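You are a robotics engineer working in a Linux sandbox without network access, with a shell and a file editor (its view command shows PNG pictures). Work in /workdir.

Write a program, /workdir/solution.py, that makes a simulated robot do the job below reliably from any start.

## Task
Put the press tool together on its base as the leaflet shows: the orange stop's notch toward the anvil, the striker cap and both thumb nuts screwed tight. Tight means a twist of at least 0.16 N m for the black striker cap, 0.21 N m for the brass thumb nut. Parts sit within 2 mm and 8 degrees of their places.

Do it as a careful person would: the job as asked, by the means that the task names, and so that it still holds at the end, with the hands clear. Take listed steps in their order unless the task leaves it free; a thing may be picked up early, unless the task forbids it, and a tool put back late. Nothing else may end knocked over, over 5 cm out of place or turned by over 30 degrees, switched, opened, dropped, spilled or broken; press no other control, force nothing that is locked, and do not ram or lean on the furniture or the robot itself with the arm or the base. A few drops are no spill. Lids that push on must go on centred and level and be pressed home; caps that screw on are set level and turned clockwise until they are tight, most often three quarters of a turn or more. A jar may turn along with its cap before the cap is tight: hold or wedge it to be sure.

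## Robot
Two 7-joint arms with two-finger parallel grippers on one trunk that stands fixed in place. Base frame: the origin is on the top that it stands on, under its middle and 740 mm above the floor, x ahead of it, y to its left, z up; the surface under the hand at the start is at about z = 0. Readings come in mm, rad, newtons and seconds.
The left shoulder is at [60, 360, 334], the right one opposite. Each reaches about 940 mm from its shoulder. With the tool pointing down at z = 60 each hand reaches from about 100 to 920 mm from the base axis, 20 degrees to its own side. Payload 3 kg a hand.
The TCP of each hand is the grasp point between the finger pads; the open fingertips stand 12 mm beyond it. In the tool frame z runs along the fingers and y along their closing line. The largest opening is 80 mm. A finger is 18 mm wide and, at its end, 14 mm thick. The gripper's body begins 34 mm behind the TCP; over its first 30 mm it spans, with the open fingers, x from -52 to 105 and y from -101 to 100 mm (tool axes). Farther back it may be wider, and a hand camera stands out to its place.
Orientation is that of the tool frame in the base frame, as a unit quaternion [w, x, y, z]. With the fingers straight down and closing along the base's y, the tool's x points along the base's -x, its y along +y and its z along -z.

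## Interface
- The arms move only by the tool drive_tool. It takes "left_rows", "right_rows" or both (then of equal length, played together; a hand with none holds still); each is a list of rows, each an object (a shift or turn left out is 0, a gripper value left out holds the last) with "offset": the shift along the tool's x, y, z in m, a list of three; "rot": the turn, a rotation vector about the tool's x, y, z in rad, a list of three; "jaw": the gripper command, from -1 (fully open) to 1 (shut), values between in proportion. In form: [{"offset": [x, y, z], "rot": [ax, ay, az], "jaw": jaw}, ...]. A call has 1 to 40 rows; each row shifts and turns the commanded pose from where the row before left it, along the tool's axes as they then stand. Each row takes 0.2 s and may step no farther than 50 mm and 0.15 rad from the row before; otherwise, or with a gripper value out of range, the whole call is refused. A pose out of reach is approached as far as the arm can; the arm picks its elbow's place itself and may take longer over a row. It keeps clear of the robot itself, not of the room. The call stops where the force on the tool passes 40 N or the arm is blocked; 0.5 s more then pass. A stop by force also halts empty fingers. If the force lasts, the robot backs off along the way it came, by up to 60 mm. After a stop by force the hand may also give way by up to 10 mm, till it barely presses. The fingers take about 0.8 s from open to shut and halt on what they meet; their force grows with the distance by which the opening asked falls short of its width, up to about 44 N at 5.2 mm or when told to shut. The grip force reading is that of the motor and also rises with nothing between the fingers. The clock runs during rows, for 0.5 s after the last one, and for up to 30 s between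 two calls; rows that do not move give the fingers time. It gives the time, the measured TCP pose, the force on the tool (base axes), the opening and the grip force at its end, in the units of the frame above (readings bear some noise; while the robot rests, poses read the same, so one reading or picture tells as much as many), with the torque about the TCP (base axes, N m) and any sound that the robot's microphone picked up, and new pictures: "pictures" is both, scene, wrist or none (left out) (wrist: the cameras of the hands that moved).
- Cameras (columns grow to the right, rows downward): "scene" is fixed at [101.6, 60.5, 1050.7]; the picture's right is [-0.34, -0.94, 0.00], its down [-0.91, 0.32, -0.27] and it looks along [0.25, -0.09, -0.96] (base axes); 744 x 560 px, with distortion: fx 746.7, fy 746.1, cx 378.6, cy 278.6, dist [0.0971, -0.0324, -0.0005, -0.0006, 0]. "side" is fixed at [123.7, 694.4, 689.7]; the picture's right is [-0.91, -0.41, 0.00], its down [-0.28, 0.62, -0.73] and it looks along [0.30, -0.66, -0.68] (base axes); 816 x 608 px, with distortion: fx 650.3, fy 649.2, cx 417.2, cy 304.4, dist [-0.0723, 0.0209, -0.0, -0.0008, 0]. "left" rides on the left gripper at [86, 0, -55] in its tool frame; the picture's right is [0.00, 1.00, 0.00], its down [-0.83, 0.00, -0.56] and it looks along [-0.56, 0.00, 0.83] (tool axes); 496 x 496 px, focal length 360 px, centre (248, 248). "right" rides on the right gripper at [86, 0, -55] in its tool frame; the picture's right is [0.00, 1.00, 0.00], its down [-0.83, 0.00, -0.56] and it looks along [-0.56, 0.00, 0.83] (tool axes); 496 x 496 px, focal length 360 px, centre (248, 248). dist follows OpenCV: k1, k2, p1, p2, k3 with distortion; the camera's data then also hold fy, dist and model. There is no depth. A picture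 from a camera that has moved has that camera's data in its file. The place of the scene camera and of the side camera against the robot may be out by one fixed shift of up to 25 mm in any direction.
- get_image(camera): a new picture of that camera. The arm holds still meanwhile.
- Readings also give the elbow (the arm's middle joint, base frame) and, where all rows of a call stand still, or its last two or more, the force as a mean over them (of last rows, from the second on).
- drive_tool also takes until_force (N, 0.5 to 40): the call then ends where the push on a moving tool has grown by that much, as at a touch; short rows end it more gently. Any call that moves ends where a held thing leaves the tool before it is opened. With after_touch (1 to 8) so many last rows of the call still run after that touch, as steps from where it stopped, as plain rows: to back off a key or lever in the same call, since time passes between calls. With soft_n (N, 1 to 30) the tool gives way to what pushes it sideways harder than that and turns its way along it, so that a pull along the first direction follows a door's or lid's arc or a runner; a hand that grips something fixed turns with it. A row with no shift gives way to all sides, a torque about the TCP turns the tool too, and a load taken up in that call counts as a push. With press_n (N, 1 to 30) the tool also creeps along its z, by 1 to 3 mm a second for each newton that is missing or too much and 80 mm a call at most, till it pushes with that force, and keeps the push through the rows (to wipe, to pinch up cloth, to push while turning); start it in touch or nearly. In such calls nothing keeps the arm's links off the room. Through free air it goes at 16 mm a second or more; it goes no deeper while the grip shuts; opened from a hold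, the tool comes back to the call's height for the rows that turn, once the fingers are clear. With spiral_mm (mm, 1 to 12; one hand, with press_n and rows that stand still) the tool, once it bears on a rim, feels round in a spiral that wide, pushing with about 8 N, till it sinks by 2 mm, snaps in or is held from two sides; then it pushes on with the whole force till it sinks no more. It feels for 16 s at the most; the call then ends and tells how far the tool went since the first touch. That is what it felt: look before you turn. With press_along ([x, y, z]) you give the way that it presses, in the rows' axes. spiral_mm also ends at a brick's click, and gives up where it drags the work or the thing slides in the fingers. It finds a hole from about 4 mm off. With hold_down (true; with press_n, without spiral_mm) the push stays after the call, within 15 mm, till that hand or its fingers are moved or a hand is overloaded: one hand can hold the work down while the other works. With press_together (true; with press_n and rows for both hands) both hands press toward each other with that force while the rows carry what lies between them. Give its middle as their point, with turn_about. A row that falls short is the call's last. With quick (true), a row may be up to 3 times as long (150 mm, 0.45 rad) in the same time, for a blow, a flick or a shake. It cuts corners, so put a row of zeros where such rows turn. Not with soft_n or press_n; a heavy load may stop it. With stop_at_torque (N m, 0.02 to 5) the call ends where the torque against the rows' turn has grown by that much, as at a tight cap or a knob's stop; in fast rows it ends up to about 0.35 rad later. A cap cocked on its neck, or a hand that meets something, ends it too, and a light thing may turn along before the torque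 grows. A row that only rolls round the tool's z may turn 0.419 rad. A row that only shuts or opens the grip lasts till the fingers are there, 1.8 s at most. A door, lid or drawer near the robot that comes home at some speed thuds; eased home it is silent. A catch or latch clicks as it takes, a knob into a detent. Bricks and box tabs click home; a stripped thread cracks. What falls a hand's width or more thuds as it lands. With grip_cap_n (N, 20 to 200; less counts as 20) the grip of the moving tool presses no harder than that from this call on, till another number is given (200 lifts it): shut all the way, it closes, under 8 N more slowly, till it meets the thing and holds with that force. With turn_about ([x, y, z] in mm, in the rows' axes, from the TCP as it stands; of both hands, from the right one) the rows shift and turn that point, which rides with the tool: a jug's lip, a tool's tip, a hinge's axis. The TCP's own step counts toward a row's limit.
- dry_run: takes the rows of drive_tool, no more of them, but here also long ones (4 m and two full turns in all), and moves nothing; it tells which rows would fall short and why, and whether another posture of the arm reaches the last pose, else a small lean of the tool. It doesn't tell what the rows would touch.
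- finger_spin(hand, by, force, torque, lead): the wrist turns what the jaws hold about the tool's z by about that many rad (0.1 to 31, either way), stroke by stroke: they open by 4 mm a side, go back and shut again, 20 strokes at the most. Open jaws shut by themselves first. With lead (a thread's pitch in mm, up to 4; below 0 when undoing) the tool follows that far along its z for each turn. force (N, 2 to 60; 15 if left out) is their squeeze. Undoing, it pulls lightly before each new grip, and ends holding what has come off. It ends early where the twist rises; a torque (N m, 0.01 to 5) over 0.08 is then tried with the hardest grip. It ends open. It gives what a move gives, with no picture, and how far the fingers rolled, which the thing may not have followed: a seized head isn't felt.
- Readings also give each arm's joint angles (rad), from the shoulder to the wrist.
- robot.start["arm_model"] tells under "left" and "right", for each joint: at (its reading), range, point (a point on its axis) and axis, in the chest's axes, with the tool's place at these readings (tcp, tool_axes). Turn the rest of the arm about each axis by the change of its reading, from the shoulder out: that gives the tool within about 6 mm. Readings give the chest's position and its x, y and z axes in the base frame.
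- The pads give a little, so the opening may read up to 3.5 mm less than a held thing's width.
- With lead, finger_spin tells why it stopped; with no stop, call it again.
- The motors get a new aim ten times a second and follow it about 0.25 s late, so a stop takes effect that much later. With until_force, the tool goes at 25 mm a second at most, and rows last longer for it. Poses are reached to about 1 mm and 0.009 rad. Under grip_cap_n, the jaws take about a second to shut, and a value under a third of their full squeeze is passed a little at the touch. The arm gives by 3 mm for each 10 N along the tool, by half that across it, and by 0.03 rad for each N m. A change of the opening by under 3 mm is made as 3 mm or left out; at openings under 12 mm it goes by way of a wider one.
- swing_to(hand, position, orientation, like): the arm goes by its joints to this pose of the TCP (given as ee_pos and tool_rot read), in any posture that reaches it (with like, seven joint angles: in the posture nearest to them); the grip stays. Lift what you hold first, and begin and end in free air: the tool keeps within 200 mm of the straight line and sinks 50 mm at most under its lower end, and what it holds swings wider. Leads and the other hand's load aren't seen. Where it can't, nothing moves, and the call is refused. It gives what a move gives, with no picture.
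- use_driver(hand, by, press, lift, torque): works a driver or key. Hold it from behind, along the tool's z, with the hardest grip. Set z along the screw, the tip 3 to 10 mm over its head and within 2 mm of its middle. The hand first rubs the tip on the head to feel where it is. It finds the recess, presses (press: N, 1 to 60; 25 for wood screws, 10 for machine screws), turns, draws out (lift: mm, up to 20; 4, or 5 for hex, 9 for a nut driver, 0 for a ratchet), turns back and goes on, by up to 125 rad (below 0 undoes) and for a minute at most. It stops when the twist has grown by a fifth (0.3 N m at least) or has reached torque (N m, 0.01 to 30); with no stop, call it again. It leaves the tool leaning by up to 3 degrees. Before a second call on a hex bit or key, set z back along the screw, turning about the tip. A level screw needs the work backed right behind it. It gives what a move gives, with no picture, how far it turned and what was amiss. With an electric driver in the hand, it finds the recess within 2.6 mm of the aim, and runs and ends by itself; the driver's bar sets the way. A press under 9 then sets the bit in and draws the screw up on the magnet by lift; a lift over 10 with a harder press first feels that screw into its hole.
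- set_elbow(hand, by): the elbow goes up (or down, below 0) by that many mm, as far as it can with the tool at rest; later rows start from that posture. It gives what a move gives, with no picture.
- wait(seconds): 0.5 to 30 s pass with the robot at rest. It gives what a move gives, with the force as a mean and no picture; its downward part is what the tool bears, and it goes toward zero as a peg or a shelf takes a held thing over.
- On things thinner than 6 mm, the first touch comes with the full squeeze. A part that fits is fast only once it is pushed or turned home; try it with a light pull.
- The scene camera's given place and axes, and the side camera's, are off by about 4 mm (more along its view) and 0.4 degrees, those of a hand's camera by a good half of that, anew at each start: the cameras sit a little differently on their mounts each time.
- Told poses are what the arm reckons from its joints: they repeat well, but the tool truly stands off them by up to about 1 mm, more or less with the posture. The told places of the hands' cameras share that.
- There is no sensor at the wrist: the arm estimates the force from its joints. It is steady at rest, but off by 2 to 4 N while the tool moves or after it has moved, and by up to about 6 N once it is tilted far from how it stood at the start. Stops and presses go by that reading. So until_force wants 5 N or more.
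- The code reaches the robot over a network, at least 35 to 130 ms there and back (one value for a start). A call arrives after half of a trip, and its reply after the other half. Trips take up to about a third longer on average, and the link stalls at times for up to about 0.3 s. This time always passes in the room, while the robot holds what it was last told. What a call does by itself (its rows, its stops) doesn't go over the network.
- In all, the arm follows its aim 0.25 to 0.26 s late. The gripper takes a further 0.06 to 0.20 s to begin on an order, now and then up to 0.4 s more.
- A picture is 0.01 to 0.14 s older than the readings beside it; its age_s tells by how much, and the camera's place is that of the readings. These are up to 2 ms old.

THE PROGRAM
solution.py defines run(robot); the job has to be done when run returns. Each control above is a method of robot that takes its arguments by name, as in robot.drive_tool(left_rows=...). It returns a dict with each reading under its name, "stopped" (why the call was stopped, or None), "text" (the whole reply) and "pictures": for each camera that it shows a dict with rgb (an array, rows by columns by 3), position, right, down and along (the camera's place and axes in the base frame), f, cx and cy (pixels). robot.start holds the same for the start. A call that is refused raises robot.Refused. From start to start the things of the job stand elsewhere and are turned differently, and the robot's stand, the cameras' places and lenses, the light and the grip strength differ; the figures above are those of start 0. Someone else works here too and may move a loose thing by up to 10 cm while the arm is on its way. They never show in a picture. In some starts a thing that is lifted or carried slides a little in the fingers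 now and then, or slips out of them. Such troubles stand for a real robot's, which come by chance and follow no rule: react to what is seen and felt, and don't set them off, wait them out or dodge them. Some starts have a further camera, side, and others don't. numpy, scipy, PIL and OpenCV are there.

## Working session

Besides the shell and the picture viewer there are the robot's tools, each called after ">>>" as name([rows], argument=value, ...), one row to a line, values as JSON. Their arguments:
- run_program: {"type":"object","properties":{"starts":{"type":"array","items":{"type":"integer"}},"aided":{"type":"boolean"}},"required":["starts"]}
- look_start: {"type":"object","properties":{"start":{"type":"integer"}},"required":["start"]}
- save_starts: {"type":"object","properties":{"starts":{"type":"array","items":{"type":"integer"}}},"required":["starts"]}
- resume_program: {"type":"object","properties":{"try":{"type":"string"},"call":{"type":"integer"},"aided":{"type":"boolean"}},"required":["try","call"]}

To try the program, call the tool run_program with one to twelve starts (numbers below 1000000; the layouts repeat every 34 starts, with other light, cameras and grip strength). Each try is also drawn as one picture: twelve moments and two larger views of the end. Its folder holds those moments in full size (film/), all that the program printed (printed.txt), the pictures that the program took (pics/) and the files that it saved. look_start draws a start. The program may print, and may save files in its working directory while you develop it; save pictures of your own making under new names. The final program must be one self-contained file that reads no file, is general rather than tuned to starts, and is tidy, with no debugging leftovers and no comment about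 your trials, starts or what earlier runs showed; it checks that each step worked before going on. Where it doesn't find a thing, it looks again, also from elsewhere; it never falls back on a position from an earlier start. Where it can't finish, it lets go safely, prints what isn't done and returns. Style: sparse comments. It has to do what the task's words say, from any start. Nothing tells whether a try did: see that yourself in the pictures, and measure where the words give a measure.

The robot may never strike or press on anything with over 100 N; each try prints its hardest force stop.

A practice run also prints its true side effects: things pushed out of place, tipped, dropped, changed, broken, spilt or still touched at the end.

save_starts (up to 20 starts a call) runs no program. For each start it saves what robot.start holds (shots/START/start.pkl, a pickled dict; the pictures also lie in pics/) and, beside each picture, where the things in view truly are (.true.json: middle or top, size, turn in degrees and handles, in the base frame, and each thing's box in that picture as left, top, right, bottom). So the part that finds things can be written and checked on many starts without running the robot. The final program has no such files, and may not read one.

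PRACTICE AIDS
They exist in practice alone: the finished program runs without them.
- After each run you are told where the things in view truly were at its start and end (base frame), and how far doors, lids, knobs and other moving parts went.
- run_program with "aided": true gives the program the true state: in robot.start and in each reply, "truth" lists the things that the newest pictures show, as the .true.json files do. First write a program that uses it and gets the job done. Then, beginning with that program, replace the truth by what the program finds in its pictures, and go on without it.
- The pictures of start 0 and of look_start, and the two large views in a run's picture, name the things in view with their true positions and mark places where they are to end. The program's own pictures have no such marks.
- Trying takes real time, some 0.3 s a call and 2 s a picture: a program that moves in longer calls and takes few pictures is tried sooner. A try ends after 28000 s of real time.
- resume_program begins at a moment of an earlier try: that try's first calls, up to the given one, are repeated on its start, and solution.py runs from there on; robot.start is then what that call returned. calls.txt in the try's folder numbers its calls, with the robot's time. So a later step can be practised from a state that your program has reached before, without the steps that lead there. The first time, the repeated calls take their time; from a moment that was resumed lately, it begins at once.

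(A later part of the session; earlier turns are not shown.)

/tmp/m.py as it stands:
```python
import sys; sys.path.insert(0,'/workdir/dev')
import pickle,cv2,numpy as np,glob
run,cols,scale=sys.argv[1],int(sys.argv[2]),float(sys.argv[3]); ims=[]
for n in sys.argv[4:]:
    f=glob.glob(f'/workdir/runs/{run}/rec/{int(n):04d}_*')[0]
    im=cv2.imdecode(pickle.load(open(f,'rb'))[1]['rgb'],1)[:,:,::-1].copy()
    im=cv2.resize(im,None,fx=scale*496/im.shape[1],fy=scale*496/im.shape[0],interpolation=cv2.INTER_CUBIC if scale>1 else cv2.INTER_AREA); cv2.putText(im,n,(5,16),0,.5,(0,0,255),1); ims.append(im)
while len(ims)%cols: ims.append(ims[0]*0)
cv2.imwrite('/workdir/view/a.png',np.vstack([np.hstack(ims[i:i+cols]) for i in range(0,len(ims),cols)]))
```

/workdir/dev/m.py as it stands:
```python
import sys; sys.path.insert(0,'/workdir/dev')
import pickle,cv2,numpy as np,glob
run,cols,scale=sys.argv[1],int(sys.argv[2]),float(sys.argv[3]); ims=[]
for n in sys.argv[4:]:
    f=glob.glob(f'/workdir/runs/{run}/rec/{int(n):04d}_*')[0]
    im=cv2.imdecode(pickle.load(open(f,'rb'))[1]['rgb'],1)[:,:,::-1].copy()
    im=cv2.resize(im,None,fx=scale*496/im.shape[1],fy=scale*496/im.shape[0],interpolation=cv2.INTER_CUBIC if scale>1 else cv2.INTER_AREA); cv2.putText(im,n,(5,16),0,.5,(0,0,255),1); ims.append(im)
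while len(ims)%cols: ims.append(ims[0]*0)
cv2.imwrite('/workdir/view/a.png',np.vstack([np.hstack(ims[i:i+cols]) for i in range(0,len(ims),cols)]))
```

```bash
cd /workdir; grep -n "stripper" runs/012_start0/log.txt | head -5; awk '/> pick <stripper/{f=1} f' runs/012_start0/log.txt | cut -c1-260 | head -75
```

```text
26:     <stripper [225.8 274.9  18. ] tilt 0 s0.62 sh0.62 n412 t0.89 c0.16 err [-0.2  1.9  0. ] true tilt 0>
239:> pick <stripper [225.8 274.9  18. ] tilt 0 s0.62 sh0.62 n412 t0.89 c0.16 err [-0.2  1.9  0. ] true tilt 0> leg(left 3.2 gap 58) grip(36 1.6 askew 0.0) leg(left 1.4 gap 44)
244:< find_part -> True <stripper [226. 275.  18.] tilt 0 s0.84 sh0.84 n204 t0.83 c0.16 err [-0.  2.  0.] true tilt 0> <stripper [223.  299.7   4. ] tilt 0 s0.38 sh0.38 n145 t0.85 c0.45 err [ -3.   26.7 -14. ] true tilt 0> 0.2s
248:< find_part -> True <stripper [225.5 274.7  18. ] tilt 0 s0.84 sh0.84 n204 t0.85 c0.20 err [-0.5  0.7  0. ] true tilt 0> 0.1s
250:!! the fingers did not get round the stripper: stopped in row 1 (left hand): the force on the tool changed by as much as was asked; the commanded pose now lies on the row's line, as far along as the tool got; trying again
> pick <stripper [225.8 274.9  18. ] tilt 0 s0.62 sh0.62 n412 t0.89 c0.16 err [-0.2  1.9  0. ] true tilt 0> leg(left 3.2 gap 58) grip(36 1.6 askew 0.0) leg(left 1.4 gap 44)
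  #151 t291.5 drive l [442.9  50.1 165.8] F [ 0.8 -1.4  0. ] Tz -0.03 gap 58.6 0.0   
  #152 t296.4 swing l [244.  242.7 122.8] F [-1.1 -2.1 -0.1] Tz 0.12 gap 58.6 0.0   
  #153 t297.5 swing l [225.7 262.8  87.3] F [-0.5 -1.8  0.9] Tz 0.23 gap 58.6 0.2   
  #154 pic left
< find_part -> True <stripper [226. 275.  18.] tilt 0 s0.84 sh0.84 n204 t0.83 c0.16 err [-0.  2.  0.] true tilt 0> <stripper [223.  299.7   4. ] tilt 0 s0.38 sh0.38 n145 t0.85 c0.45 err [ -3.   26.7 -14. ] true tilt 0> 0.2s
  #155 t299.2 drive l [226.1 273.3  54.1] F [-0.3 -0.9  0. ] Tz 0.24 gap 58.6 0.1   
  #156 t300.9 drive l [226.6 273.   33.8] F [ 0.4 -1.9  0.8] Tz 0.25 gap 58.6 0.2 {'until_force': 12} the force on the tool changed by as much as was asked; the c 
  #157 pic left
< find_part -> True <stripper [225.5 274.7  18. ] tilt 0 s0.84 sh0.84 n204 t0.85 c0.20 err [-0.5  0.7  0. ] true tilt 0> 0.1s
  #158 t302.4 drive l [226.  262.7  88.2] F [-0.2 -2.8 -0.5] Tz 0.06 gap 58.6 0.1   
!! the fingers did not get round the stripper: stopped in row 1 (left hand): the force on the tool changed by as much as was asked; the commanded pose now lies on the row's line, as far along as the tool got; trying again
  #159 t304.5 drive l [226.3 262.6 125.1] F [-2.2 -1.1 -1.2] Tz -0.03 gap 58.6 0.0 {'until_force': 20}  
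< direct_pick -> [leg(left 2.8 gap 58) grip(36 1.6 askew 0.0) leg(left 1.8 gap 44)] 4.3s
> pick <stripper [225.5 274.7  18. ] tilt 0 s0.62 sh0.62 n412 t0.89 c0.16 err [-0.5  0.7  0. ] true tilt 0> leg(left 2.8 gap 58) grip(36 1.6 askew 0.0) leg(left 1.8 gap 44)
  #160 t309.6 drive l [226.4 262.6 125. ] F [-2.2 -1.1 -0.8] Tz -0.03 gap 58.6 0.1   
  #161 t310.7 swing l [225.5 261.9  87.4] F [-0.3 -2.  -1. ] Tz 0.34 gap 58.6 0.0   
  #162 pic left
< find_part -> True <stripper [225.7 274.2  18. ] tilt 0 s0.85 sh0.85 n204 t0.84 c0.17 err [-0.3  0.2  0. ] true tilt 0> <stripper [222.6 299.3   4. ] tilt 0 s0.38 sh0.38 n146 t0.84 c0.45 err [ -3.4  25.3 -14. ] true tilt 0> 0.2s
  #163 t312.3 drive l [225.7 272.8  53.7] F [ 0.3 -1.4  0. ] Tz 0.43 gap 58.6 0.0   
  #164 t313.9 drive l [225.9 271.5  30.9] F [-0.9 -3.3  5. ] Tz 0.18 gap 58.3 0.0 {'until_force': 12}  
  #165 pic left
< find_part -> True <stripper [226.3 276.6  18. ] tilt 0 s0.67 sh0.67 n204 t0.78 c0.18 err [-0.7  0.6  0. ] true tilt 0> 0.1s
  #166 t315.0 drive l [225.3 274.3  28.3] F [-1.8 -1.7  3.5] Tz 0.18 gap 58.6 0.1   
  #167 t315.8 drive l [226.9 274.7  28.9] F [-2.3 -1.5  1.9] Tz 0.15 gap 58.6 0.0   
  #168 t317.2 drive l [227.  274.5  28.8] F [-1.3 -1.3  0.2] Tz 0.15 gap 35.4 43.4   
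  #169 t318.4 drive l [225.4 261.9  86.9] F [-0.1 -2.1 -1.8] Tz 0.12 gap 35.4 43.8   
> deliver left seat:stripper
  #170 REFUSED swing_to it found no way there; nothing moved [419.4  14.3 224.5] [0.68, -0.0, 0.3, 2.51, 1.65, -0.07, -1.22]
  #171 t323.3 swing l [366.9 405.1 116.8] F [-0.4 -3.4 -0.7] Tz 0.14 gap 35.4 43.8   
  #172 t326.9 swing l [401.9 -63.3 206.8] F [-1.7 -1.4 -1.6] Tz -0.28 gap 35.4 43.7   
  #173 t327.9 swing l [402.7 -63.1 154.9] F [ 0.3 -0.9  0.2] Tz -0.05 gap 35.4 43.9   
  #174 pic left
< find_load -> None <stripper [400.8 -63.4 144.6] tilt 1 s0.14 sh0.24 n185 t0.54 c0.36 err [20.8  3.6 -0.4] true tilt 0> 0.1s
< find_base -> True <base [384.3  40.3  60.8] tilt 0 s0.41 sh0.87 n145 t0.74 c0.29 err [-0.7  0.3 -0.2] true tilt 0> 0.2s
  #175 t330.0 drive l [386.4  40.3 140.7] F [-1.5 -0.8 -1.4] Tz 0.06 gap 35.4 44.2   
  #176 t331.2 drive l [386.2  40.4 136. ] F [-0.9 -0.8  1.2] Tz 0.07 gap 35.4 44.6 {'until_force': 10} the force on the tool changed by as much as was asked; the c 
  #177 t341.3 drive l [384.5  39.1  83.2] F [ 2.7 -0.4  2.7] Tz 0.17 gap 35.4 43.8 {'press_n': 12, 'spiral_mm': 3}  
  #178 t342.6 drive l [385.3  39.7  74.7] F [3.1 1.  0.5] Tz 0.13 gap 35.4 43.6 {'until_force': 10} the force on the tool changed by as much as was asked; the c 
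  #179 t357.2 drive l [390.4  40.5  70.9] F [-1.9 -0.7  0.1] Tz 0.05 gap 35.4 43.6 {'press_n': 12, 'spiral_mm': 3} it sank and bears again, or is held from two sides; the comm 
  #180 t358.2 drive l [390.1  40.2  70.4] F [-1.4 -0.9  0.4] Tz 0.07 gap 35.4 44.3 {'until_force': 10} the force on the tool changed by as much as was asked; the c 
  #181 t367.6 drive l [389.7  41.6  69.9] F [-2.4 -1.   1.9] Tz 0.08 gap 35.4 44.4 {'press_n': 12, 'spiral_mm': 3} it sank and bears again, or is held from two sides; the comm 
< insert -> False 0.1s
  #182 t368.9 drive l [389.3  42.2 155.4] F [ 0.6 -0.5 -3.3] Tz -0.04 gap 35.4 43.7   
!! the stripper did not go in; trying again
> deliver left seat:stripper
  #183 t370.7 swing l [402.8 -63.3 154.5] F [ 0.6 -1.1 -1.1] Tz 0.15 gap 35.4 43.9   
  #184 pic left
< find_load -> None <stripper [400.6 -63.6 142.3] tilt 1 s0.06 sh0.10 n185 t0.55 c0.32 err [ 17.6   2.4 -18.7] true tilt 35> 0.1s
< find_base -> True <base [384.3  40.2  60.8] tilt 0 s0.41 sh0.86 n148 t0.74 c0.28 err [-0.7  0.2 -0.2] true tilt 0> 0.3s
  #185 t372.8 drive l [386.6  40.8 140.7] F [ 1.1 -2.8  0.8] Tz 0.1 gap 35.4 43.4   
  #186 t373.6 drive l [386.6  40.6 141. ] F [ 1.2 -2.7  0.8] Tz 0.11 gap 35.4 43.8   
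  #187 t377.2 drive l [387.5  40.8  72.6] F [ 3.5 -0.8 -0.4] Tz 0.09 gap 35.4 44.3 {'until_force': 10} the force on the tool changed by as much as was asked; the c 
  #188 t385.5 drive l [389.6  40.3  70.4] F [ 1.8 -1.6  0.8] Tz 0.02 gap 35.4 44.8 {'press_n': 12, 'spiral_mm': 3} it sank and bears again, or is held from two sides; the comm 
  #189 t386.5 drive l [389.6  40.4  70.4] F [ 2.1 -1.6 -0.7] Tz 0.02 gap 35.4 44.2 {'until_force': 10} the force on the tool changed by as much as was asked; the c 
  #190 t393.2 drive l [389.2  41.9  70.1] F [ 0.1 -1.9  0. ] Tz 0.03 gap 35.4 43.8 {'press_n': 12, 'spiral_mm': 3} it sank and bears again, or is held from two sides; the comm 
< insert -> False 0.0s
  #191 t394.4 drive l [388.6  41.6 154.9] F [-1.3 -2.3 -1.7] Tz -0.07 gap 35.4 43.6   
!! the stripper did not go in; trying again
> deliver left seat:stripper
> put_down left
!! there is no place to put the stripper down; trying again
> deliver left seat:stripper
> put_down left
!! there is no place to put the stripper down; trying again
> deliver left seat:stripper
> put_down left
!! there is no place to put the stripper down; trying again
> deliver left seat:stripper
> put_down left
!! there is no place to put the stripper down; trying again
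> deliver left seat:stripper
> put_down left
!! there is no place to put the stripper down; trying again
> deliver left seat:stripper
```

```bash
cd /workdir; python3 dev/m.py 012_start0 3 1 154 157 162 165 174 184
```

```text
(no output)
```

View /workdir/view/a.png

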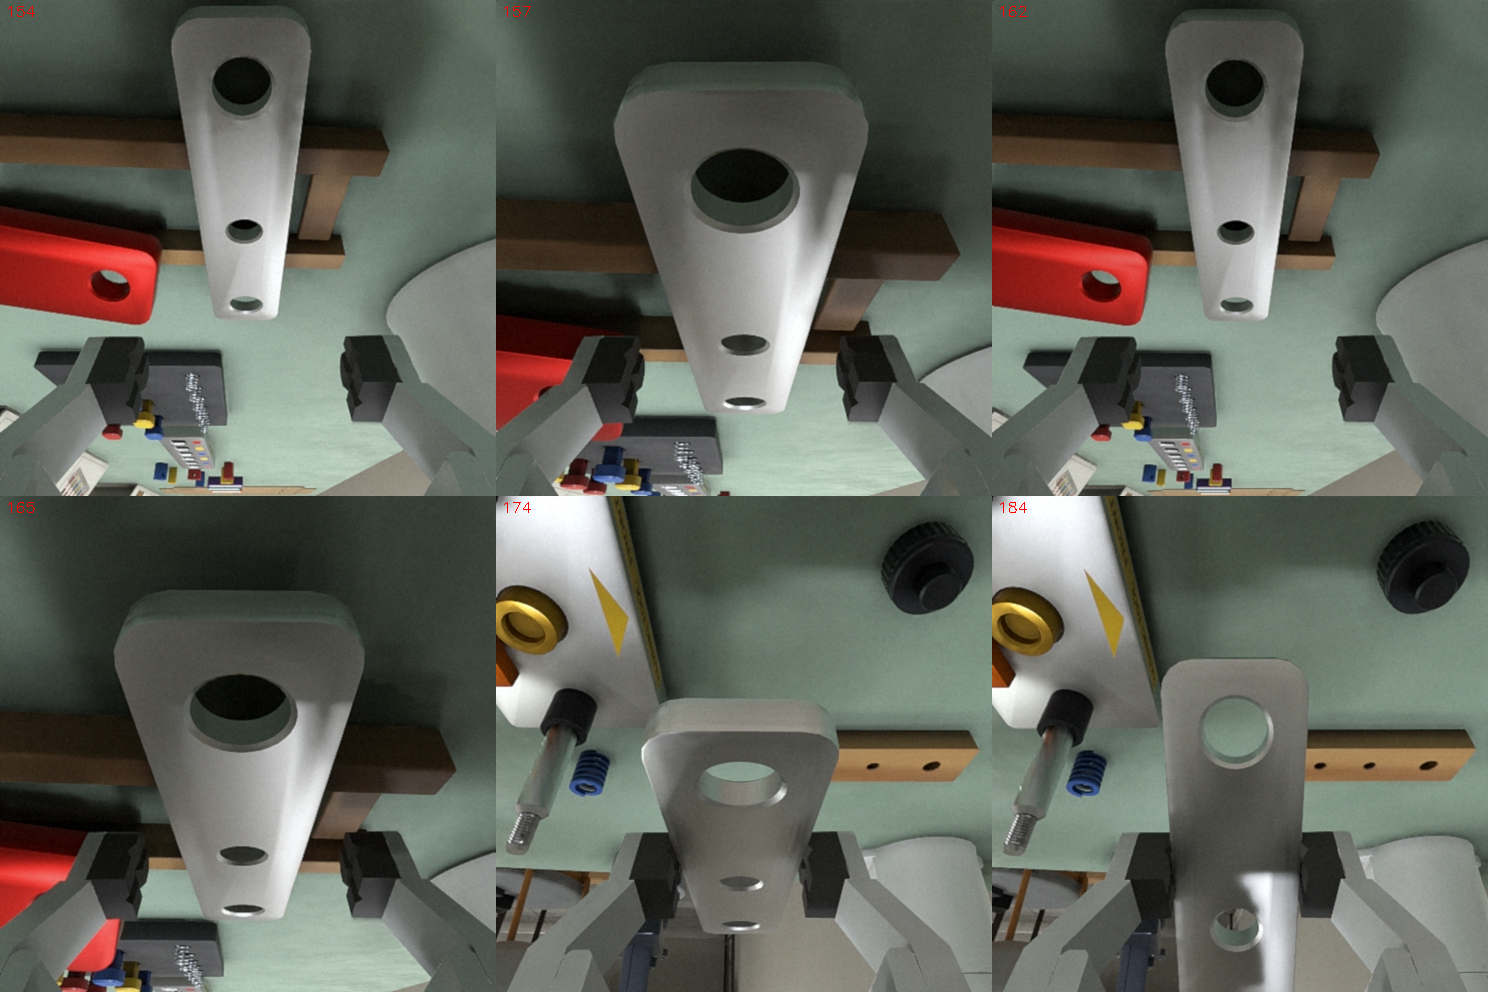

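```bash
cd /workdir; grep -v "^  #" runs/012_start0/log.txt | head -22 | cut -c1-200; echo; tail -32 runs/012_start8/log.txt | cut -c1-250
```

```text
< inventory  missing {'leaflet': 1} -590.0 740.0 18.4s
     <leaflet [515.3  10.    0. ] tilt 62 s0.75 sh0.75 n221 t0.97 c0.38 >
     <base [383.3  38.9  60.8] tilt 0 s0.63 sh0.63 n1226 t0.94 c0.09 err [-1.7 -1.1 -0.2] true tilt 0>
     <plate [347.6 288.9  10. ] tilt 0 s0.53 sh0.53 n679 t0.91 c0.30 err [  1.6  -2.1 -14. ] true tilt 17>
     <stripper [225.8 274.9  18. ] tilt 0 s0.62 sh0.62 n412 t0.89 c0.16 err [-0.2  1.9  0. ] true tilt 0>
     <block [ 283.1 -197.4   10. ] tilt 0 s0.80 sh0.80 n510 t0.96 c0.01 >
     <rack [281.5 273.3   7. ] tilt 0 s0.54 sh0.56 n387 t0.59 c0.16 err [0.5 1.3 0. ] true tilt 0>
     <stop [384.1 174.6   6. ] tilt 0 s0.62 sh0.62 n411 t0.78 c0.02 err [0.1 1.6 0. ] true tilt 0>
     <nut [ 605.5 -283.8    8. ] tilt 0 s0.85 sh0.85 n192 t0.93 c0.00 err [-0.5  1.2  0. ] true tilt 0>
     <anvil [235.8 135.1  11. ] tilt 0 s0.75 sh0.75 n208 t0.93 c0.00 err [0.8 1.1 0. ] true tilt 0>
     <nut [ 301.5 -325.4    8. ] tilt 0 s0.70 sh0.70 n216 t0.95 c0.00 err [-0.5 -0.4  0. ] true tilt 0>
     <cap [ 429.8 -151.6   16. ] tilt 0 s0.77 sh0.77 n307 t0.86 c0.00 err [-1.2 -0.6  0. ] true tilt 0>
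     <collar [ 102.6 -113.2   13. ] tilt 0 s0.72 sh0.72 n258 t0.81 c0.00 err [-0.4 -0.2  0. ] true tilt 0>
     <collar [382.7 -76.3  13. ] tilt 0 s0.68 sh0.68 n234 t0.80 c0.00 err [ 0.7 -0.3  0. ] true tilt 0>
     <spring [471.9 -67.2  16. ] tilt 0 s0.86 sh0.86 n172 t0.97 c0.06 err [-1.1 -0.2  0. ] true tilt 0>
     <spring [231.1  39.9  16. ] tilt 0 s0.67 sh0.67 n197 t0.97 c0.00 err [0.1 0.9 0. ] true tilt 0>
     <punch [ 409.1 -375.6   33.5] tilt 0 s0.81 sh0.81 n364 t0.89 c0.00 err [ 0.1  0.4 -0.5] true tilt 0>
     <dowel [ 282.2 -191.1   23. ] tilt 0 s0.63 sh0.74 n125 t0.71 c0.40 err [ 0.2 -0.1  0. ] true tilt 0>
     <dowel [ 277.  -151.3   23. ] tilt 0 s0.42 sh0.54 n127 t0.66 c0.39 err [ 1.  -0.3  0. ] true tilt 0>
< clutter [([607.0, 622.0], [77.0, 28.0]), ([322.0, 509.0], [62.0, 70.0])]
< direct_pick -> [leg(right 0.9 gap 52) grip(30 2.3 askew 0.0) leg(right 2.0 gap 38)] 20.5s
> pick <anvil [235.8 135.1  11. ] tilt 0 s0.75 sh0.75 n208 t0.93 c0.00 err [0.8 1.1 0. ] true tilt 0> leg(right 0.9 gap 52) grip(30 2.3 askew 0.0) leg(right 2.0 gap 38)

  #92 pic left
  #93 t211.9 swing l [328.9  90.  308.4] F [ 1.  -1.3  2.4] Tz -0.17 gap 80.0 0.1   
  #94 pic left
  #95 t214.0 swing l [328.5 310.6 308.6] F [ 1.2 -1.6  2.2] Tz -0.07 gap 80.0 0.0   
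  #96 pic left
  #97 t219.4 swing l [415.6 310.4 246.9] F [ 0.8 -2.2 -0.2] Tz -0.22 gap 80.0 0.0   
  #98 pic left
< inventory {'dowel': 1} missing {'dowel': 1} -540.0 740.0 1.5s
  #99 t228.7 swing l [528.4 360.2 625.2] F [ 2.3 -0.6  1.1] Tz -0.03 gap 80.0 0.0   
  #100 t233.6 swing r [ 382.2 -117.2  247.5] F [ 0.5  0.5 -1.8] Tz 0.18 gap 0.0 34.4   
  #101 pic right
  #102 t238.2 swing r [ 350.7 -320.6  309. ] F [0.9 0.4 0.5] Tz -0.08 gap 0.0 34.7   
  #103 pic right
  #104 t240.2 swing r [ 350.2 -100.3  308.8] F [ 1.8  2.7 -1.5] Tz -0.14 gap 0.0 34.3   
  #105 pic right
  #106 t245.1 swing r [309.9  61.2 309. ] F [ 2.3 -0.4 -1.7] Tz -0.2 gap 0.0 34.9   
  #107 pic right
  #108 t249.8 swing l [382.8 323.  247.5] F [2.2 0.  3.1] Tz 0.05 gap 80.0 0.1   
  #109 pic left
  #110 t254.5 swing r [ 528.6 -360.3  626. ] F [1.3 3.5 0.8] Tz -0.17 gap 0.0 34.6   
  #111 t260.5 swing l [349.9 119.2 308.7] F [ 1.4 -0.3  0. ] Tz -0.1 gap 80.0 0.0   
  #112 pic left
  #113 t262.6 swing l [349.6 339.1 308.3] F [ 1.8 -1.7  0.8] Tz -0.16 gap 80.0 0.1   
  #114 pic left
  #115 t268.7 swing l [382.2 542.9 247.3] F [ 0.8 -2.7 -0.2] Tz -0.3 gap 80.0 0.0   
  #116 pic left
< inventory {'dowel': 1} missing {'dowel': 1} -540.0 740.0 0.9s
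!! Giving up: the dowel was not found
> finish
  #117 t276.8 swing l [528.4 360.4 626. ] F [0.1 0.5 2.1] Tz -0.16 gap 80.0 0.1   
!! Not done: dowel, stop, collar, collar, stripper, spring, spring, plate, punch, cap, nut, nut
cpu 71.122730225
```

```bash
cd /workdir; awk '/> pick <dowel/{f=1} f' runs/012_start8/log.txt | cut -c1-260 | head -62
```

```text
> pick <dowel [ 419.8 -228.6   23. ] tilt 0 s0.66 sh0.71 n128 t0.73 c0.38 err [-2.2  0.4  0. ] true tilt 0> leg(right 1.2 gap 30) grip(8 0.0 askew 0.0) leg(right 1.6 gap 16)
  #42 t115.2 drive r [207.8 119.5  68.8] F [ 2.8  0.2 -0.1] Tz 0.08 gap 30.4 0.1   
  #43 t120.0 swing l [529.1 359.6 625.2] F [ 0.6  0.1 -0.7] Tz -0.09 gap 80.0 0.1   
  #44 t122.4 swing r [350.2  12.1 141. ] F [ 1.1  0.  -0.8] Tz -0.13 gap 30.4 0.1   
  #45 t124.4 swing r [ 420.1 -228.7   96.2] F [ 2.3  1.3 -1.6] Tz -0.13 gap 30.4 0.0   
  #46 pic right
< find_part -> True <dowel [ 421.  -228.3   23. ] tilt 0 s0.59 sh0.59 n46 t1.00 c0.39 err [-1.   0.7  0. ] true tilt 0> 0.1s
  #47 t126.2 drive r [ 421.3 -228.5   61. ] F [0.3 0.3 0.3] Tz 0.03 gap 30.4 0.1   
  #48 t127.8 drive r [ 421.  -228.8   35.7] F [0.1 0.7 0.2] Tz -0.15 gap 30.4 0.0 {'until_force': 12}  
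  #49 pic right
< find_part -> True <dowel [ 421.2 -228.8   23. ] tilt 0 s0.60 sh0.60 n54 t1.00 c0.24 err [-0.8  0.2  0. ] true tilt 0> 0.1s
  #50 t129.1 drive r [ 420.9 -228.8   35.7] F [0.3 0.9 0.7] Tz -0.16 gap 7.1 45.1   
  #51 t130.3 drive r [ 420.8 -228.    95.9] F [ 0.6  2.5 -2.1] Tz -0.27 gap 7.1 45.2   
> deliver right seat:dowel
  #52 t133.1 swing r [251.5 116.1  71.8] F [ 1.4  0.3 -2.3] Tz -0.19 gap 7.1 45.1   
  #53 pic right
< find_load -> None <dowel [251.6 116.1  59.2] tilt 0 s0.57 sh0.74 n38 t0.81 c0.32 err [-0.4  0.1  0.2] true tilt 1> 0.0s
< find_base -> True <base [208.6 119.2  60.8] tilt 0 s0.65 sh0.83 n275 t0.83 c0.05 err [-0.4  0.2 -0.2] true tilt 0> 0.2s
  #54 t134.6 drive r [251.4 116.   57.4] F [2.  1.9 0.3] Tz 0.11 gap 7.1 44.7   
  #55 t135.8 drive r [251.9 116.1  51.4] F [ 0.6 -0.5  0.4] Tz 0.11 gap 7.1 44.9 {'until_force': 10} the force on the tool changed by as much as was asked; the c 
  #56 t138.2 drive r [252.1 115.9  43.5] F [ 1.1 -1.9  1.3] Tz 0.02 gap 7.1 44.4 {'press_n': 12, 'spiral_mm': 3} it sank and bears again, or is held from two sides; the comm 
< insert -> True 0.0s
  #57 t139.2 drive r [252.1 115.8  43.4] F [ 1.4 -1.7  0.3] Tz 0.01 gap 16.1 0.1   
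  #58 t140.3 drive r [251.8 115.6  71.7] F [1.5 0.3 0. ] Tz -0.28 gap 16.1 0.1   
  #59 pic right
< find_base -> True <base [208.7 119.3  60.8] tilt 0 s0.67 sh0.87 n274 t0.83 c0.03 err [-0.3  0.3 -0.2] true tilt 0> 0.2s
< height_over_seat -> -0.38 <dowel [251.9 115.8  30.6] tilt 0 s0.56 sh0.56 n54 t1.00 c0.36 err [-1.1 -0.2 -0.4] true tilt 0> <dowel [251.9 115.8  30.6] tilt 0 s0.56 sh0.56 n54 t1.00 c0.36 err [-1.1 -0.2 -0.4] true tilt 0> 0.2s
< direct_pick -> [leg(right 1.4 gap 30) grip(8 0.0 askew 0.0) leg(right 1.4 gap 16)] 3.9s
> pick <dowel [ 417.4 -268.3   23. ] tilt 0 s0.54 sh0.66 n126 t0.68 c0.38 err [-1.6  0.7  0. ] true tilt 0> leg(right 1.4 gap 30) grip(8 0.0 askew 0.0) leg(right 1.4 gap 16)
  #60 t145.8 drive r [251.9 115.7  71.6] F [ 2.4  0.3 -0.3] Tz -0.27 gap 30.1 0.2   
  #61 t148.4 swing r [ 417.1 -268.3   95.6] F [ 0.9  1.8 -1.6] Tz -0.14 gap 30.1 0.0   
  #62 pic right
< find_part -> True <dowel [ 418.3 -268.    23. ] tilt 0 s0.55 sh0.55 n46 t1.00 c0.40 err [-0.7  1.   0. ] true tilt 0> 0.1s
  #63 t150.1 drive r [ 418.4 -268.    61.2] F [0.7 2.1 0.1] Tz -0.03 gap 30.1 0.2   
  #64 t151.7 drive r [ 418.2 -267.6   35.4] F [2.6 1.7 0.6] Tz -0.03 gap 30.1 0.1 {'until_force': 12}  
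  #65 pic right
< find_part -> True <dowel [ 418.2 -267.6   23. ] tilt 0 s0.59 sh0.59 n54 t1.00 c0.35 err [-0.8  1.4  0. ] true tilt 0> 0.1s
  #66 t153.2 drive r [ 418.1 -267.6   35.4] F [2.5 1.6 0.8] Tz -0.03 gap 7.1 45.0   
  #67 t154.4 drive r [ 417.6 -268.1   95.6] F [ 2.8 -0.2 -1. ] Tz -0.04 gap 7.1 45.0   
> deliver right seat:dowel
  #68 t157.5 swing r [222.1  78.4  71.8] F [ 1.  -2.8 -0.7] Tz -0.08 gap 7.4 0.1   
  #69 pic right
< find_load -> None <dowel [222.1  78.4  59.7] tilt 0 s0.00 sh0.15 n38 t0.00 c0.19 err [ 0.1  0.4 28.7] true tilt 0> 0.0s
< find_base -> True <base [208.6 119.2  60.8] tilt 0 s0.68 sh0.90 n267 t0.85 c0.05 err [-0.4  0.2 -0.2] true tilt 0> 0.2s
  #70 t158.4 drive r [222.4  78.2  71.8] F [ 1.  -2.6 -0.6] Tz -0.09 gap 0.0 34.4  the held thing left the tool; the commanded pose is now the  
!! the right hand did not get through: stopped in row 1 (right hand): the held thing left the tool; the commanded pose is now the measured one; trying again
  #71 t160.8 drive r [222.4  78.  117.1] F [ 0.7  0.7 -2.2] Tz -0.12 gap 0.0 34.3 {'until_force': 20}  
> deliver right seat:dowel
  #72 t162.2 swing r [222.   77.9  71.5] F [ 1.1  0.6 -0.8] Tz -0.09 gap 0.0 34.7   
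!! the dowel is not in the fingers; trying again
  #73 t164.6 drive r [222.5  78.1 116.8] F [ 1.4  0.6 -1.5] Tz 0.14 gap 0.0 35.1 {'until_force': 20}  
> find_lost dowel
  #74 t168.3 swing r [ 527.5 -360.2  625.8] F [-0.6  0.4  0.7] Tz -0.07 gap 0.0 35.0   
  #75 t170.7 swing l [311.2 -82.  223. ] F [ 0.2 -1.8  1.9] Tz -0.03 gap 80.0 0.0   
  #76 pic left
< inventory {'dowel': 1} missing {'dowel': 1} -540.0 740.0 0.3s
  #77 t175.8 swing l [528.9 359.4 625.7] F [0.7 0.4 0.1] Tz -0.12 gap 80.0 0.0   
  #78 t178.2 swing r [291.1 -42.2 275.8] F [2.4 0.8 0.3] Tz -0.08 gap 0.0 34.2   
  #79 pic right
< inventory {'dowel': 1} missing {'dowel': 1} -540.0 740.0 0.2s
  #80 t180.9 swing r [ 328.6 -107.7  222.3] F [ 1.3  0.  -0.4] Tz 0.05 gap 0.0 34.6   
  #81 pic right
```

```bash
cd /workdir; awk '/> pick <spring/{f=1} f' runs/012_start1/log.txt | cut -c1-230 | head -42; echo ......;  awk '/> pick <nut/{f++} f==2' runs/012_start3/log.txt | cut -c1-230 | head -40
```

```text
> pick <spring [ 211.  -151.6   16. ] tilt 0 s0.77 sh0.77 n260 t0.95 c0.00 err [-1.  -2.6  0. ] true tilt 0> leg(right 1.5 gap 48) grip(26 1.4 askew 0.0) leg(right 0.8 gap 34)
  #162 t328.0 drive r [186.  115.5 153.2] F [-1.5 -0.1 -0.3] Tz 0.12 gap 47.8 0.1   
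  #163 t331.8 swing r [318.6   2.7 177.6] F [-0.1  1.3  0.9] Tz 0.14 gap 47.8 0.0   
  #164 t333.1 swing r [ 216.  -160.5   93.3] F [0.1 1.  0.1] Tz 0.07 gap 47.8 0.0   
  #165 pic right
< find_part -> True <spring [ 211.4 -149.5   16. ] tilt 0 s0.71 sh0.71 n90 t0.92 c0.00 err [-0.6 -0.5  0. ] true tilt 0> 0.1s
  #166 t334.8 drive r [ 210.8 -149.5   59. ] F [-2.2 -0.1  1.3] Tz 0.07 gap 47.8 0.1   
  #167 t336.3 drive r [ 211.1 -149.1   34.6] F [-3.1  0.7  0.8] Tz 0.14 gap 47.8 0.1 {'until_force': 12}  
  #168 pic right
< find_part -> True <spring [ 211.8 -149.7   16. ] tilt 0 s0.64 sh0.64 n96 t0.66 c0.01 err [-0.2 -0.7  0. ] true tilt 0> 0.1s
  #169 t337.4 drive r [ 212.2 -149.5   33.4] F [-2.9  0.6  0.7] Tz 0.16 gap 47.8 0.0   
  #170 t338.3 drive r [ 212.2 -149.5   33.5] F [-2.9  0.3  0.9] Tz 0.16 gap 24.6 20.2   
  #171 t339.6 drive r [ 216.1 -158.9   93. ] F [-1.1  1.1  0.6] Tz 0.08 gap 24.6 20.2   
> deliver right seat:spring
  #172 REFUSED swing_to it found no way there; nothing moved [139.  153.7 225.4] [1.39, -0.02, 0.03, 2.51, -0.01, 0.35, 0.01]
  #173 REFUSED swing_to it found no way there; nothing moved [139.  153.7 225.4] [1.39, -0.02, 0.03, 2.51, -0.01, 0.35, 0.01]
  #174 REFUSED swing_to it found no way there; nothing moved [139.  153.7 225.4] [1.39, -0.02, 0.03, 2.51, -0.01, 0.35, 0.01]
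  #175 REFUSED swing_to it found no way there; nothing moved [139.  153.7 225.4] [1.39, -0.02, 0.03, 2.51, -0.01, 0.35, 0.01]
!! the right arm finds no clear way; trying again
  #176 t344.4 drive r [ 216.4 -158.5  137.8] F [-1.8  1.2  0.4] Tz 0.04 gap 24.6 20.0 {'until_force': 20}  
> deliver right seat:spring
  #177 REFUSED swing_to it found no way there; nothing moved [139.  153.7 173.4] [1.39, 0.1, 0.02, 2.53, -0.02, 0.21, 0.03]
  #178 REFUSED swing_to it found no way there; nothing moved [139.  153.7 173.4] [1.39, 0.1, 0.02, 2.53, -0.02, 0.21, 0.03]
  #179 REFUSED swing_to it found no way there; nothing moved [139.  153.7 173.4] [1.39, 0.1, 0.02, 2.53, -0.02, 0.21, 0.03]
  #180 REFUSED swing_to it found no way there; nothing moved [139.  153.7 173.4] [1.39, 0.1, 0.02, 2.53, -0.02, 0.21, 0.03]
!! the right arm finds no clear way; trying again
  #181 t349.3 drive r [ 216.6 -158.9  182.3] F [-2.   1.2  0.8] Tz 0.07 gap 24.6 20.1 {'until_force': 20}  
> deliver right seat:spring
> put_down right
< direct_pick -> [leg(right 0.8 gap 48) grip(26 0.0 askew 0.0) leg(right 2.5 gap 34)] 13.5s
  #182 REFUSED swing_to it found no way there; nothing moved [314.6 210.   91.8] [1.33, 0.55, -0.16, 2.0, -0.41, 0.52, 1.55]
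  #183 REFUSED swing_to it found no way there; nothing moved [314.6 210.   91.8] [1.33, 0.55, -0.16, 2.0, -0.41, 0.52, 1.55]
  #184 REFUSED swing_to it found no way there; nothing moved [314.6 210.   91.8] [1.33, 0.55, -0.16, 2.0, -0.41, 0.52, 1.55]
  #185 REFUSED swing_to it found no way there; nothing moved [314.6 210.   91.8] [1.33, 0.55, -0.16, 2.0, -0.41, 0.52, 1.55]
!! the right arm finds no clear way; trying again
> deliver right seat:spring
> put_down right
< direct_pick -> [leg(right 0.8 gap 48) grip(26 0.0 askew 0.0) leg(right 2.5 gap 34)] 13.0s
  #186 REFUSED swing_to it found no way there; nothing moved [314.6 210.   91.8] [1.33, 0.55, -0.16, 2.0, -0.41, 0.52, 1.55]
  #187 REFUSED swing_to it found no way there; nothing moved [314.6 210.   91.8] [1.33, 0.55, -0.16, 2.0, -0.41, 0.52, 1.55]
  #188 REFUSED swing_to it found no way there; nothing moved [314.6 210.   91.8] [1.33, 0.55, -0.16, 2.0, -0.41, 0.52, 1.55]
  #189 REFUSED swing_to it found no way there; nothing moved [314.6 210.   91.8] [1.33, 0.55, -0.16, 2.0, -0.41, 0.52, 1.55]
......
> pick <nut [ 274.9 -201.8    8. ] tilt 0 s0.68 sh0.68 n214 t0.76 c0.00 err [-2.1  1.2  0. ] true tilt 0> leg(right 1.7 gap 54) grip(32 0.0 askew 0.0) leg(right 0.4 gap 40)
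  #471 t717.3 drive r [302.7  91.2 166.6] F [ 1.5 -0.3 -1.3] Tz -0.13 gap 54.3 0.0   
  #472 t721.8 swing r [ 274.3 -201.7   78.3] F [ 0.5  1.5 -0.4] Tz -0.16 gap 54.3 0.0   
  #473 pic right
< find_part -> True <nut [ 276.  -202.1    8. ] tilt 0 s0.78 sh0.78 n74 t0.99 c0.00 err [-1.   0.9  0. ] true tilt 0> 0.1s
  #474 t723.3 drive r [ 276.  -201.9   43.2] F [ 1.4  0.9 -0.2] Tz -0.07 gap 54.3 0.1   
  #475 t724.8 drive r [ 276.1 -202.2   18.4] F [ 1.1  0.8 -0.9] Tz 0.0 gap 54.3 0.1 {'until_force': 12}  
  #476 pic right
< find_part -> True <nut [ 275.6 -203.     8. ] tilt 0 s0.80 sh0.80 n76 t0.95 c0.00 err [-1.4  0.   0. ] true tilt 0> 0.1s
  #477 t725.9 drive r [ 275.4 -202.6   17.5] F [ 1.   1.9 -0.8] Tz 0.04 gap 54.3 0.1   
  #478 t727.0 drive r [ 275.3 -202.4   17.5] F [ 1.2  1.9 -0.7] Tz 0.04 gap 29.4 23.4   
  #479 t728.2 drive r [ 275.3 -201.9   78. ] F [ 0.4  1.5 -2.1] Tz -0.1 gap 29.4 22.8   
> deliver right seat:nut
  #480 REFUSED swing_to it found no way there; nothing moved [305.9 -29.5 209.5] [0.91, -0.21, 0.02, 2.66, 0.01, 0.69, -0.41]
  #481 REFUSED swing_to it found no way there; nothing moved [305.9 -29.5 209.5] [0.91, -0.21, 0.02, 2.66, 0.01, 0.69, -0.41]
  #482 REFUSED swing_to it found no way there; nothing moved [305.9 -29.5 209.5] [0.91, -0.21, 0.02, 2.66, 0.01, 0.69, -0.41]
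  #483 REFUSED swing_to it found no way there; nothing moved [305.9 -29.5 209.5] [0.91, -0.21, 0.02, 2.66, 0.01, 0.69, -0.41]
!! the right arm finds no clear way; trying again
  #484 t732.7 drive r [ 276.2 -202.   122.9] F [ 1.7  0.7 -1.8] Tz -0.11 gap 29.4 23.4 {'until_force': 20}  
> deliver right seat:nut
  #485 REFUSED swing_to it found no way there; nothing moved [305.9 -29.5 157.5] [0.91, -0.07, 0.02, 2.69, 0.0, 0.53, -0.41]
  #486 REFUSED swing_to it found no way there; nothing moved [305.9 -29.5 157.5] [0.91, -0.07, 0.02, 2.69, 0.0, 0.53, -0.41]
  #487 REFUSED swing_to it found no way there; nothing moved [305.9 -29.5 157.5] [0.91, -0.07, 0.02, 2.69, 0.0, 0.53, -0.41]
  #488 REFUSED swing_to it found no way there; nothing moved [305.9 -29.5 157.5] [0.91, -0.07, 0.02, 2.69, 0.0, 0.53, -0.41]
!! the right arm finds no clear way; trying again
  #489 t736.2 drive r [ 275.6 -202.3  161.4] F [ 1.   0.4 -1.8] Tz -0.12 gap 29.4 22.8 {'until_force': 20}  
> deliver right seat:nut
> put_down right
< direct_pick -> [leg(left 1.3 gap 54) grip(32 0.0 askew 0.0) leg(left 0.6 gap 40)] 1.6s
  #490 REFUSED swing_to it found no way there; nothing moved [319.4 313.3 261.5] [0.53, 0.53, 0.73, 1.87, 1.01, 0.33, -0.01]
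  #491 REFUSED swing_to it found no way there; nothing moved [455.3  77.  203.1] [0.24, 0.25, 0.66, 2.31, 1.03, 0.15, -0.65]
  #492 REFUSED swing_to it found no way there; nothing moved [450.6 125.8 163.8] [0.46, 0.44, 0.36, 2.04, 0.78, 0.66, -0.37]
  #493 REFUSED swing_to it found no way there; nothing moved [445.6 215.9 166.5] [0.56, 0.57, 0.42, 1.87, 0.38, 0.47, -0.04]
!! the right arm finds no clear way; trying again
> deliver right seat:nut
> put_down right
< direct_pick -> [leg(left 1.3 gap 54) grip(32 0.0 askew 0.0) leg(left 0.6 gap 40)] 1.8s
  #494 REFUSED swing_to it found no way there; nothing moved [400.  160.8 160. ] [0.18, 0.52, 0.84, 2.19, 0.78, 0.17, -0.31]
  #495 REFUSED swing_to it found no way there; nothing moved [527.5 118.6 226.9] [0.79, 0.34, 0.03, 2.06, 0.62, 0.3, -0.28]
  #496 REFUSED swing_to it found no way there; nothing moved [508.9 310.8 247.8] [0.8, 0.68, 0.22, 1.53, 0.72, 0.35, -0.45]
```

```bash
cd /workdir; grep -h "REFUSED\|swing" runs/012_start9/log.txt | cut -c1-150 | sed -n '12,100p'
```

```text
  #22 t51.3 swing l [331.6 310.1 309.1] F [ 0.3 -1.9 -1.1] Tz 0.14 gap 80.1 0.1   
  #25 t79.1 swing r [216.1  46.2 135.3] F [0.7 1.3 0.2] Tz 0.0 gap 52.1 0.1   
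  #26 t80.2 swing r [215.2  46.4  83.7] F [0.6 0.6 0.2] Tz -0.15 gap 52.1 0.1   
  #34 t88.9 swing r [358.1  26.  118.2] F [-0.2  0.8 -0.5] Tz -0.13 gap 29.4 30.9   
  #35 t89.9 swing r [357.9  26.5  65.7] F [0.8 1.  0.1] Tz -0.08 gap 29.4 30.6   
  #44 t108.7 swing r [ 529.2 -359.9  625. ] F [0.4 1.2 1.7] Tz -0.06 gap 38.1 0.1   
  #45 t111.7 swing l [ 278.5 -195.3   95.4] F [-1.  -1.2 -0.2] Tz 0.09 gap 30.4 0.1   
  #54 t122.2 swing l [475.4 -82.8 130.6] F [ 0.9 -1.2 -0.6] Tz 0.07 gap 7.3 31.3   
  #55 t123.8 swing l [397.3  44.   70.9] F [ 0.  -1.5 -1.6] Tz 0.11 gap 7.3 31.0   
  #64 t149.9 swing l [ 367.2 -294.9  244.3] F [ 0.3 -1.2 -0.3] Tz -0.03 gap 30.1 0.0   
  #65 t151.1 swing l [ 279.9 -235.1   95.5] F [-0.9 -1.8 -0.2] Tz -0.16 gap 30.1 0.1   
  #72 t160.4 swing l [439.6  18.1 163.1] F [-0.5 -0.3  0.7] Tz -0.01 gap 7.3 31.2   
  #73 t162.2 swing l [389.5  -2.   71.9] F [ 0.  -2.1 -1.5] Tz 0.1 gap 7.3 30.9   
  #82 t175.8 swing l [528.7 360.2 626.4] F [-0.2 -2.1 -1.5] Tz 0.03 gap 16.1 0.0   
  #83 t178.3 swing r [325.7  21.4 198.3] F [1.  0.  0.3] Tz -0.15 gap 80.1 0.0   
  #84 t179.9 swing r [130.8  94.9  73.6] F [2.  0.2 1.1] Tz 0.03 gap 80.1 0.0   
  #91 t189.4 swing r [370.7 185.3 306.5] F [0.4 0.4 1.5] Tz 0.09 gap 71.0 31.3   
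  #92 t191.2 swing r [392.   20.9  79.5] F [0.6 0.3 1.1] Tz 0.03 gap 71.0 30.7   
  #101 t203.2 swing r [457.1  19.7 237.8] F [-0.4  1.1  1.9] Tz -0.03 gap 47.9 0.0   
  #102 t204.8 swing r [206.7 -18.2  85.9] F [0.2 1.  1.2] Tz -0.06 gap 47.9 0.0   
  #109 t213.5 swing r [367.5  86.5 217.2] F [-0.4  0.5 -1. ] Tz -0.1 gap 25.2 30.8   
  #110 t214.4 swing r [366.3  87.4 165.2] F [ 1.7 -0.1  0.3] Tz -0.11 gap 25.2 31.0   
  #118 t227.5 swing r [ 460.5 -142.2   85.9] F [1.1 1.1 1.7] Tz -0.08 gap 48.3 0.0   
  #127 t237.0 swing r [ 458.6 -141.5  137.7] F [0.2 1.5 0.5] Tz -0.05 gap 25.2 31.3   
  #128 t238.3 swing r [347.3 -32.3 166. ] F [2.4 0.4 0.4] Tz -0.03 gap 25.2 31.1   
  #137 t252.2 swing r [283.3 253.9 139.6] F [0.3 0.1 1.2] Tz -0.06 gap 58.4 0.1   
  #138 t253.1 swing r [283.3 253.8  87.3] F [0.9 0.8 1.4] Tz -0.15 gap 58.4 0.0   
  #145 t262.5 swing r [515.4 109.8 188.1] F [1.6 1.6 0.7] Tz -0.11 gap 35.3 30.5   
  #146 t263.9 swing r [461.7   8.5 153.4] F [ 0.7  0.8 -0.3] Tz -0.11 gap 35.3 31.1   
  #156 t288.3 swing r [ 529.1 -359.   625.3] F [0.6 0.2 0.3] Tz -0.04 gap 43.4 0.0   
  #157 t291.0 swing l [ 347.8 -252.9   92.1] F [ 0.  -1.3 -0.4] Tz -0.04 gap 48.3 0.1   
  #164 t300.6 swing l [368.1  86.  172.4] F [-0.7 -2.  -2.2] Tz -0.06 gap 23.4 31.1   
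  #173 t323.0 swing l [528.8 359.4 625.5] F [ 0.1 -0.4 -0.5] Tz 0.05 gap 33.6 0.0   
  #174 t326.6 swing r [ 625.4 -284.1  344.9] F [-0.6  0.2  3.2] Tz 0.08 gap 47.6 0.1   
  #175 t328.3 swing r [ 286.3 -368.6   92.1] F [ 1.2 -0.8  1. ] Tz -0.01 gap 47.6 0.1   
  #184 REFUSED swing_to it found no way there; nothing moved [348.6 -33.4 225.1] [0.77, -0.17, 0.08, 2.57, 0.02, 0.74, -0.06]
  #185 REFUSED swing_to it found no way there; nothing moved [348.6 -33.4 225.1] [0.77, -0.17, 0.08, 2.57, 0.02, 0.74, -0.06]
  #186 REFUSED swing_to it found no way there; nothing moved [348.6 -33.4 225.1] [0.77, -0.17, 0.08, 2.57, 0.02, 0.74, -0.06]
  #187 REFUSED swing_to it found no way there; nothing moved [348.6 -33.4 225.1] [0.77, -0.17, 0.08, 2.57, 0.02, 0.74, -0.06]
  #189 REFUSED swing_to it found no way there; nothing moved [348.7 -33.5 173.1] [0.79, -0.05, 0.06, 2.6, 0.01, 0.59, -0.31]
  #190 REFUSED swing_to it found no way there; nothing moved [348.7 -33.5 173.1] [0.79, -0.05, 0.06, 2.6, 0.01, 0.59, -0.31]
  #191 REFUSED swing_to it found no way there; nothing moved [348.7 -33.5 173.1] [0.79, -0.05, 0.06, 2.6, 0.01, 0.59, -0.31]
  #192 REFUSED swing_to it found no way there; nothing moved [348.7 -33.5 173.1] [0.79, -0.05, 0.06, 2.6, 0.01, 0.59, -0.31]
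  #194 REFUSED swing_to it found no way there; nothing moved [522.7  34.  250.9] [0.18, 0.17, 0.59, 2.3, 0.84, 0.15, 0.15]
  #195 t354.3 swing r [ 543.1 -227.1  176.5] F [0.3 0.2 1.9] Tz 0.01 gap 24.8 30.9   
  #196 t359.1 swing r [199.6  39.4 144.9] F [-0.1  1.3 -0.5] Tz 0.02 gap 24.8 31.2   
  #197 t360.2 swing r [199.7  39.9  93.6] F [1.2 0.9 1.5] Tz -0.11 gap 24.8 31.0   
  #203 t373.5 swing r [ 538.5 -344.6  385.7] F [0.6 1.7 0.1] Tz -0.22 gap 39.9 0.1   
  #204 t375.0 swing r [ 528.2 -360.6  626. ] F [0.5 0.9 0.5] Tz -0.09 gap 39.9 0.0   
  #205 t377.8 swing l [199.8  39.8 142.9] F [ 0.1 -1.6 -0.4] Tz 0.03 gap 47.6 0.1   
  #206 t379.6 swing l [199.8  39.8  92.2] F [ 0.2 -0.3 -0.1] Tz 0.09 gap 47.6 0.0   
  #213 t388.8 swing l [349.  -32.6 224. ] F [-1.4 -0.4 -1.3] Tz 0.07 gap 24.8 31.1   
  #214 t389.7 swing l [348.9 -32.4 171.6] F [-0.3 -1.7 -1.8] Tz 0.22 gap 24.8 31.1   
  #223 t406.3 swing l [448.2 199.7 140.1] F [-1.6 -1.7 -1.1] Tz 0.1 gap 67.9 0.1   
  #224 t407.3 swing l [448.4 200.2  88. ] F [-2.6 -0.8 -0.9] Tz 0.17 gap 67.9 0.0   
  #232 t416.8 swing l [457.3 -14.8 154.5] F [-0.8 -0.9 -3.1] Tz 0.12 gap 45.8 31.2   
  #240 t437.3 swing l [ 120.6 -170.3  181.2] F [-0.7 -1.3 -0.6] Tz 0.11 gap 41.6 0.1   
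  #241 t439.0 swing l [ 120.8 -170.2  129.4] F [-1.4 -2.2  0.9] Tz 0.28 gap 41.6 0.1   
  #249 t450.4 swing l [357.6  26.8 251.5] F [-2.2 -1.  -2.2] Tz -0.01 gap 18.9 31.5   
  #250 t451.3 swing l [357.1  26.7 199.3] F [-0.9 -0.8 -0.8] Tz 0.2 gap 18.9 30.7   
  #259 t467.1 swing l [528.3 360.6 625.6] F [ 0.4 -0.7 -2.6] Tz -0.01 gap 28.0 0.1   
  #260 t469.4 swing r [468.3 -31.5  76.9] F [ 1.9 -0.1  1.3] Tz -0.1 gap 59.8 0.1   
  #267 t478.9 swing r [358.2  27.1 206.5] F [-0.2  0.1 -1.1] Tz -0.14 gap 37.1 31.0   
  #268 t479.8 swing r [358.3  27.1 154.2] F [0.1 1.  0.3] Tz -0.06 gap 37.1 31.3   
  #276 t495.9 swing r [ 528.2 -360.1  626.2] F [1.  2.  1.5] Tz -0.06 gap 46.2 0.1   
  #277 t498.1 swing l [357.6  26.4 170.9] F [ 1.  -0.4 -0.8] Tz 0.07 gap 45.8 0.1   
  #320 t561.0 swing l [528.8 360.3 626.1] F [ 0.6 -1.  -1.1] Tz 0.08 gap 45.5 0.0   
  #321 t563.5 swing r [ 433.8 -246.5   78. ] F [1.3 0.7 0.8] Tz -0.02 gap 54.2 0.0   
  #330 t573.4 swing r [366.6  85.5 210.3] F [1.6 0.7 0. ] Tz -0.01 gap 30.8 31.2   
  #331 t574.4 swing r [366.6  85.6 158.1] F [ 1.3 -0.8  0.5] Tz -0.08 gap 30.8 30.6   
  #339 t590.2 swing r [367.5  86.  176.3] F [ 1.7  1.3 -0.2] Tz -0.07 gap 40.2 0.1   
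  #414 t700.7 swing r [ 528.1 -360.3  626.3] F [-0.3  0.5  0. ] Tz -0.08 gap 39.5 0.0   
  #415 t704.0 swing l [ 540.7 -147.9  270.3] F [-1.  -0.4 -0.7] Tz 0.09 gap 53.5 0.1   
  #416 t705.5 swing l [ 222.1 -313.9   78.8] F [-1.3 -0.2 -0.1] Tz 0.1 gap 53.5 0.1   
  #425 t718.3 swing l [347.8 -32.2 211.8] F [ 0.8 -1.9 -2. ] Tz -0.08 gap 31.1 31.0   
  #426 t719.3 swing l [347.9 -32.1 160.8] F [ 0.6 -0.6 -0.7] Tz 0.07 gap 31.1 30.7   
  #434 t732.2 swing l [347.1 -32.5 175.9] F [-0.2 -1.2 -1.4] Tz -0.01 gap 40.2 0.1   
  #509 t838.4 swing l [529.5 359.2 624.8] F [-0.1 -0.8  0.3] Tz 0.09 gap 40.2 0.0   
```

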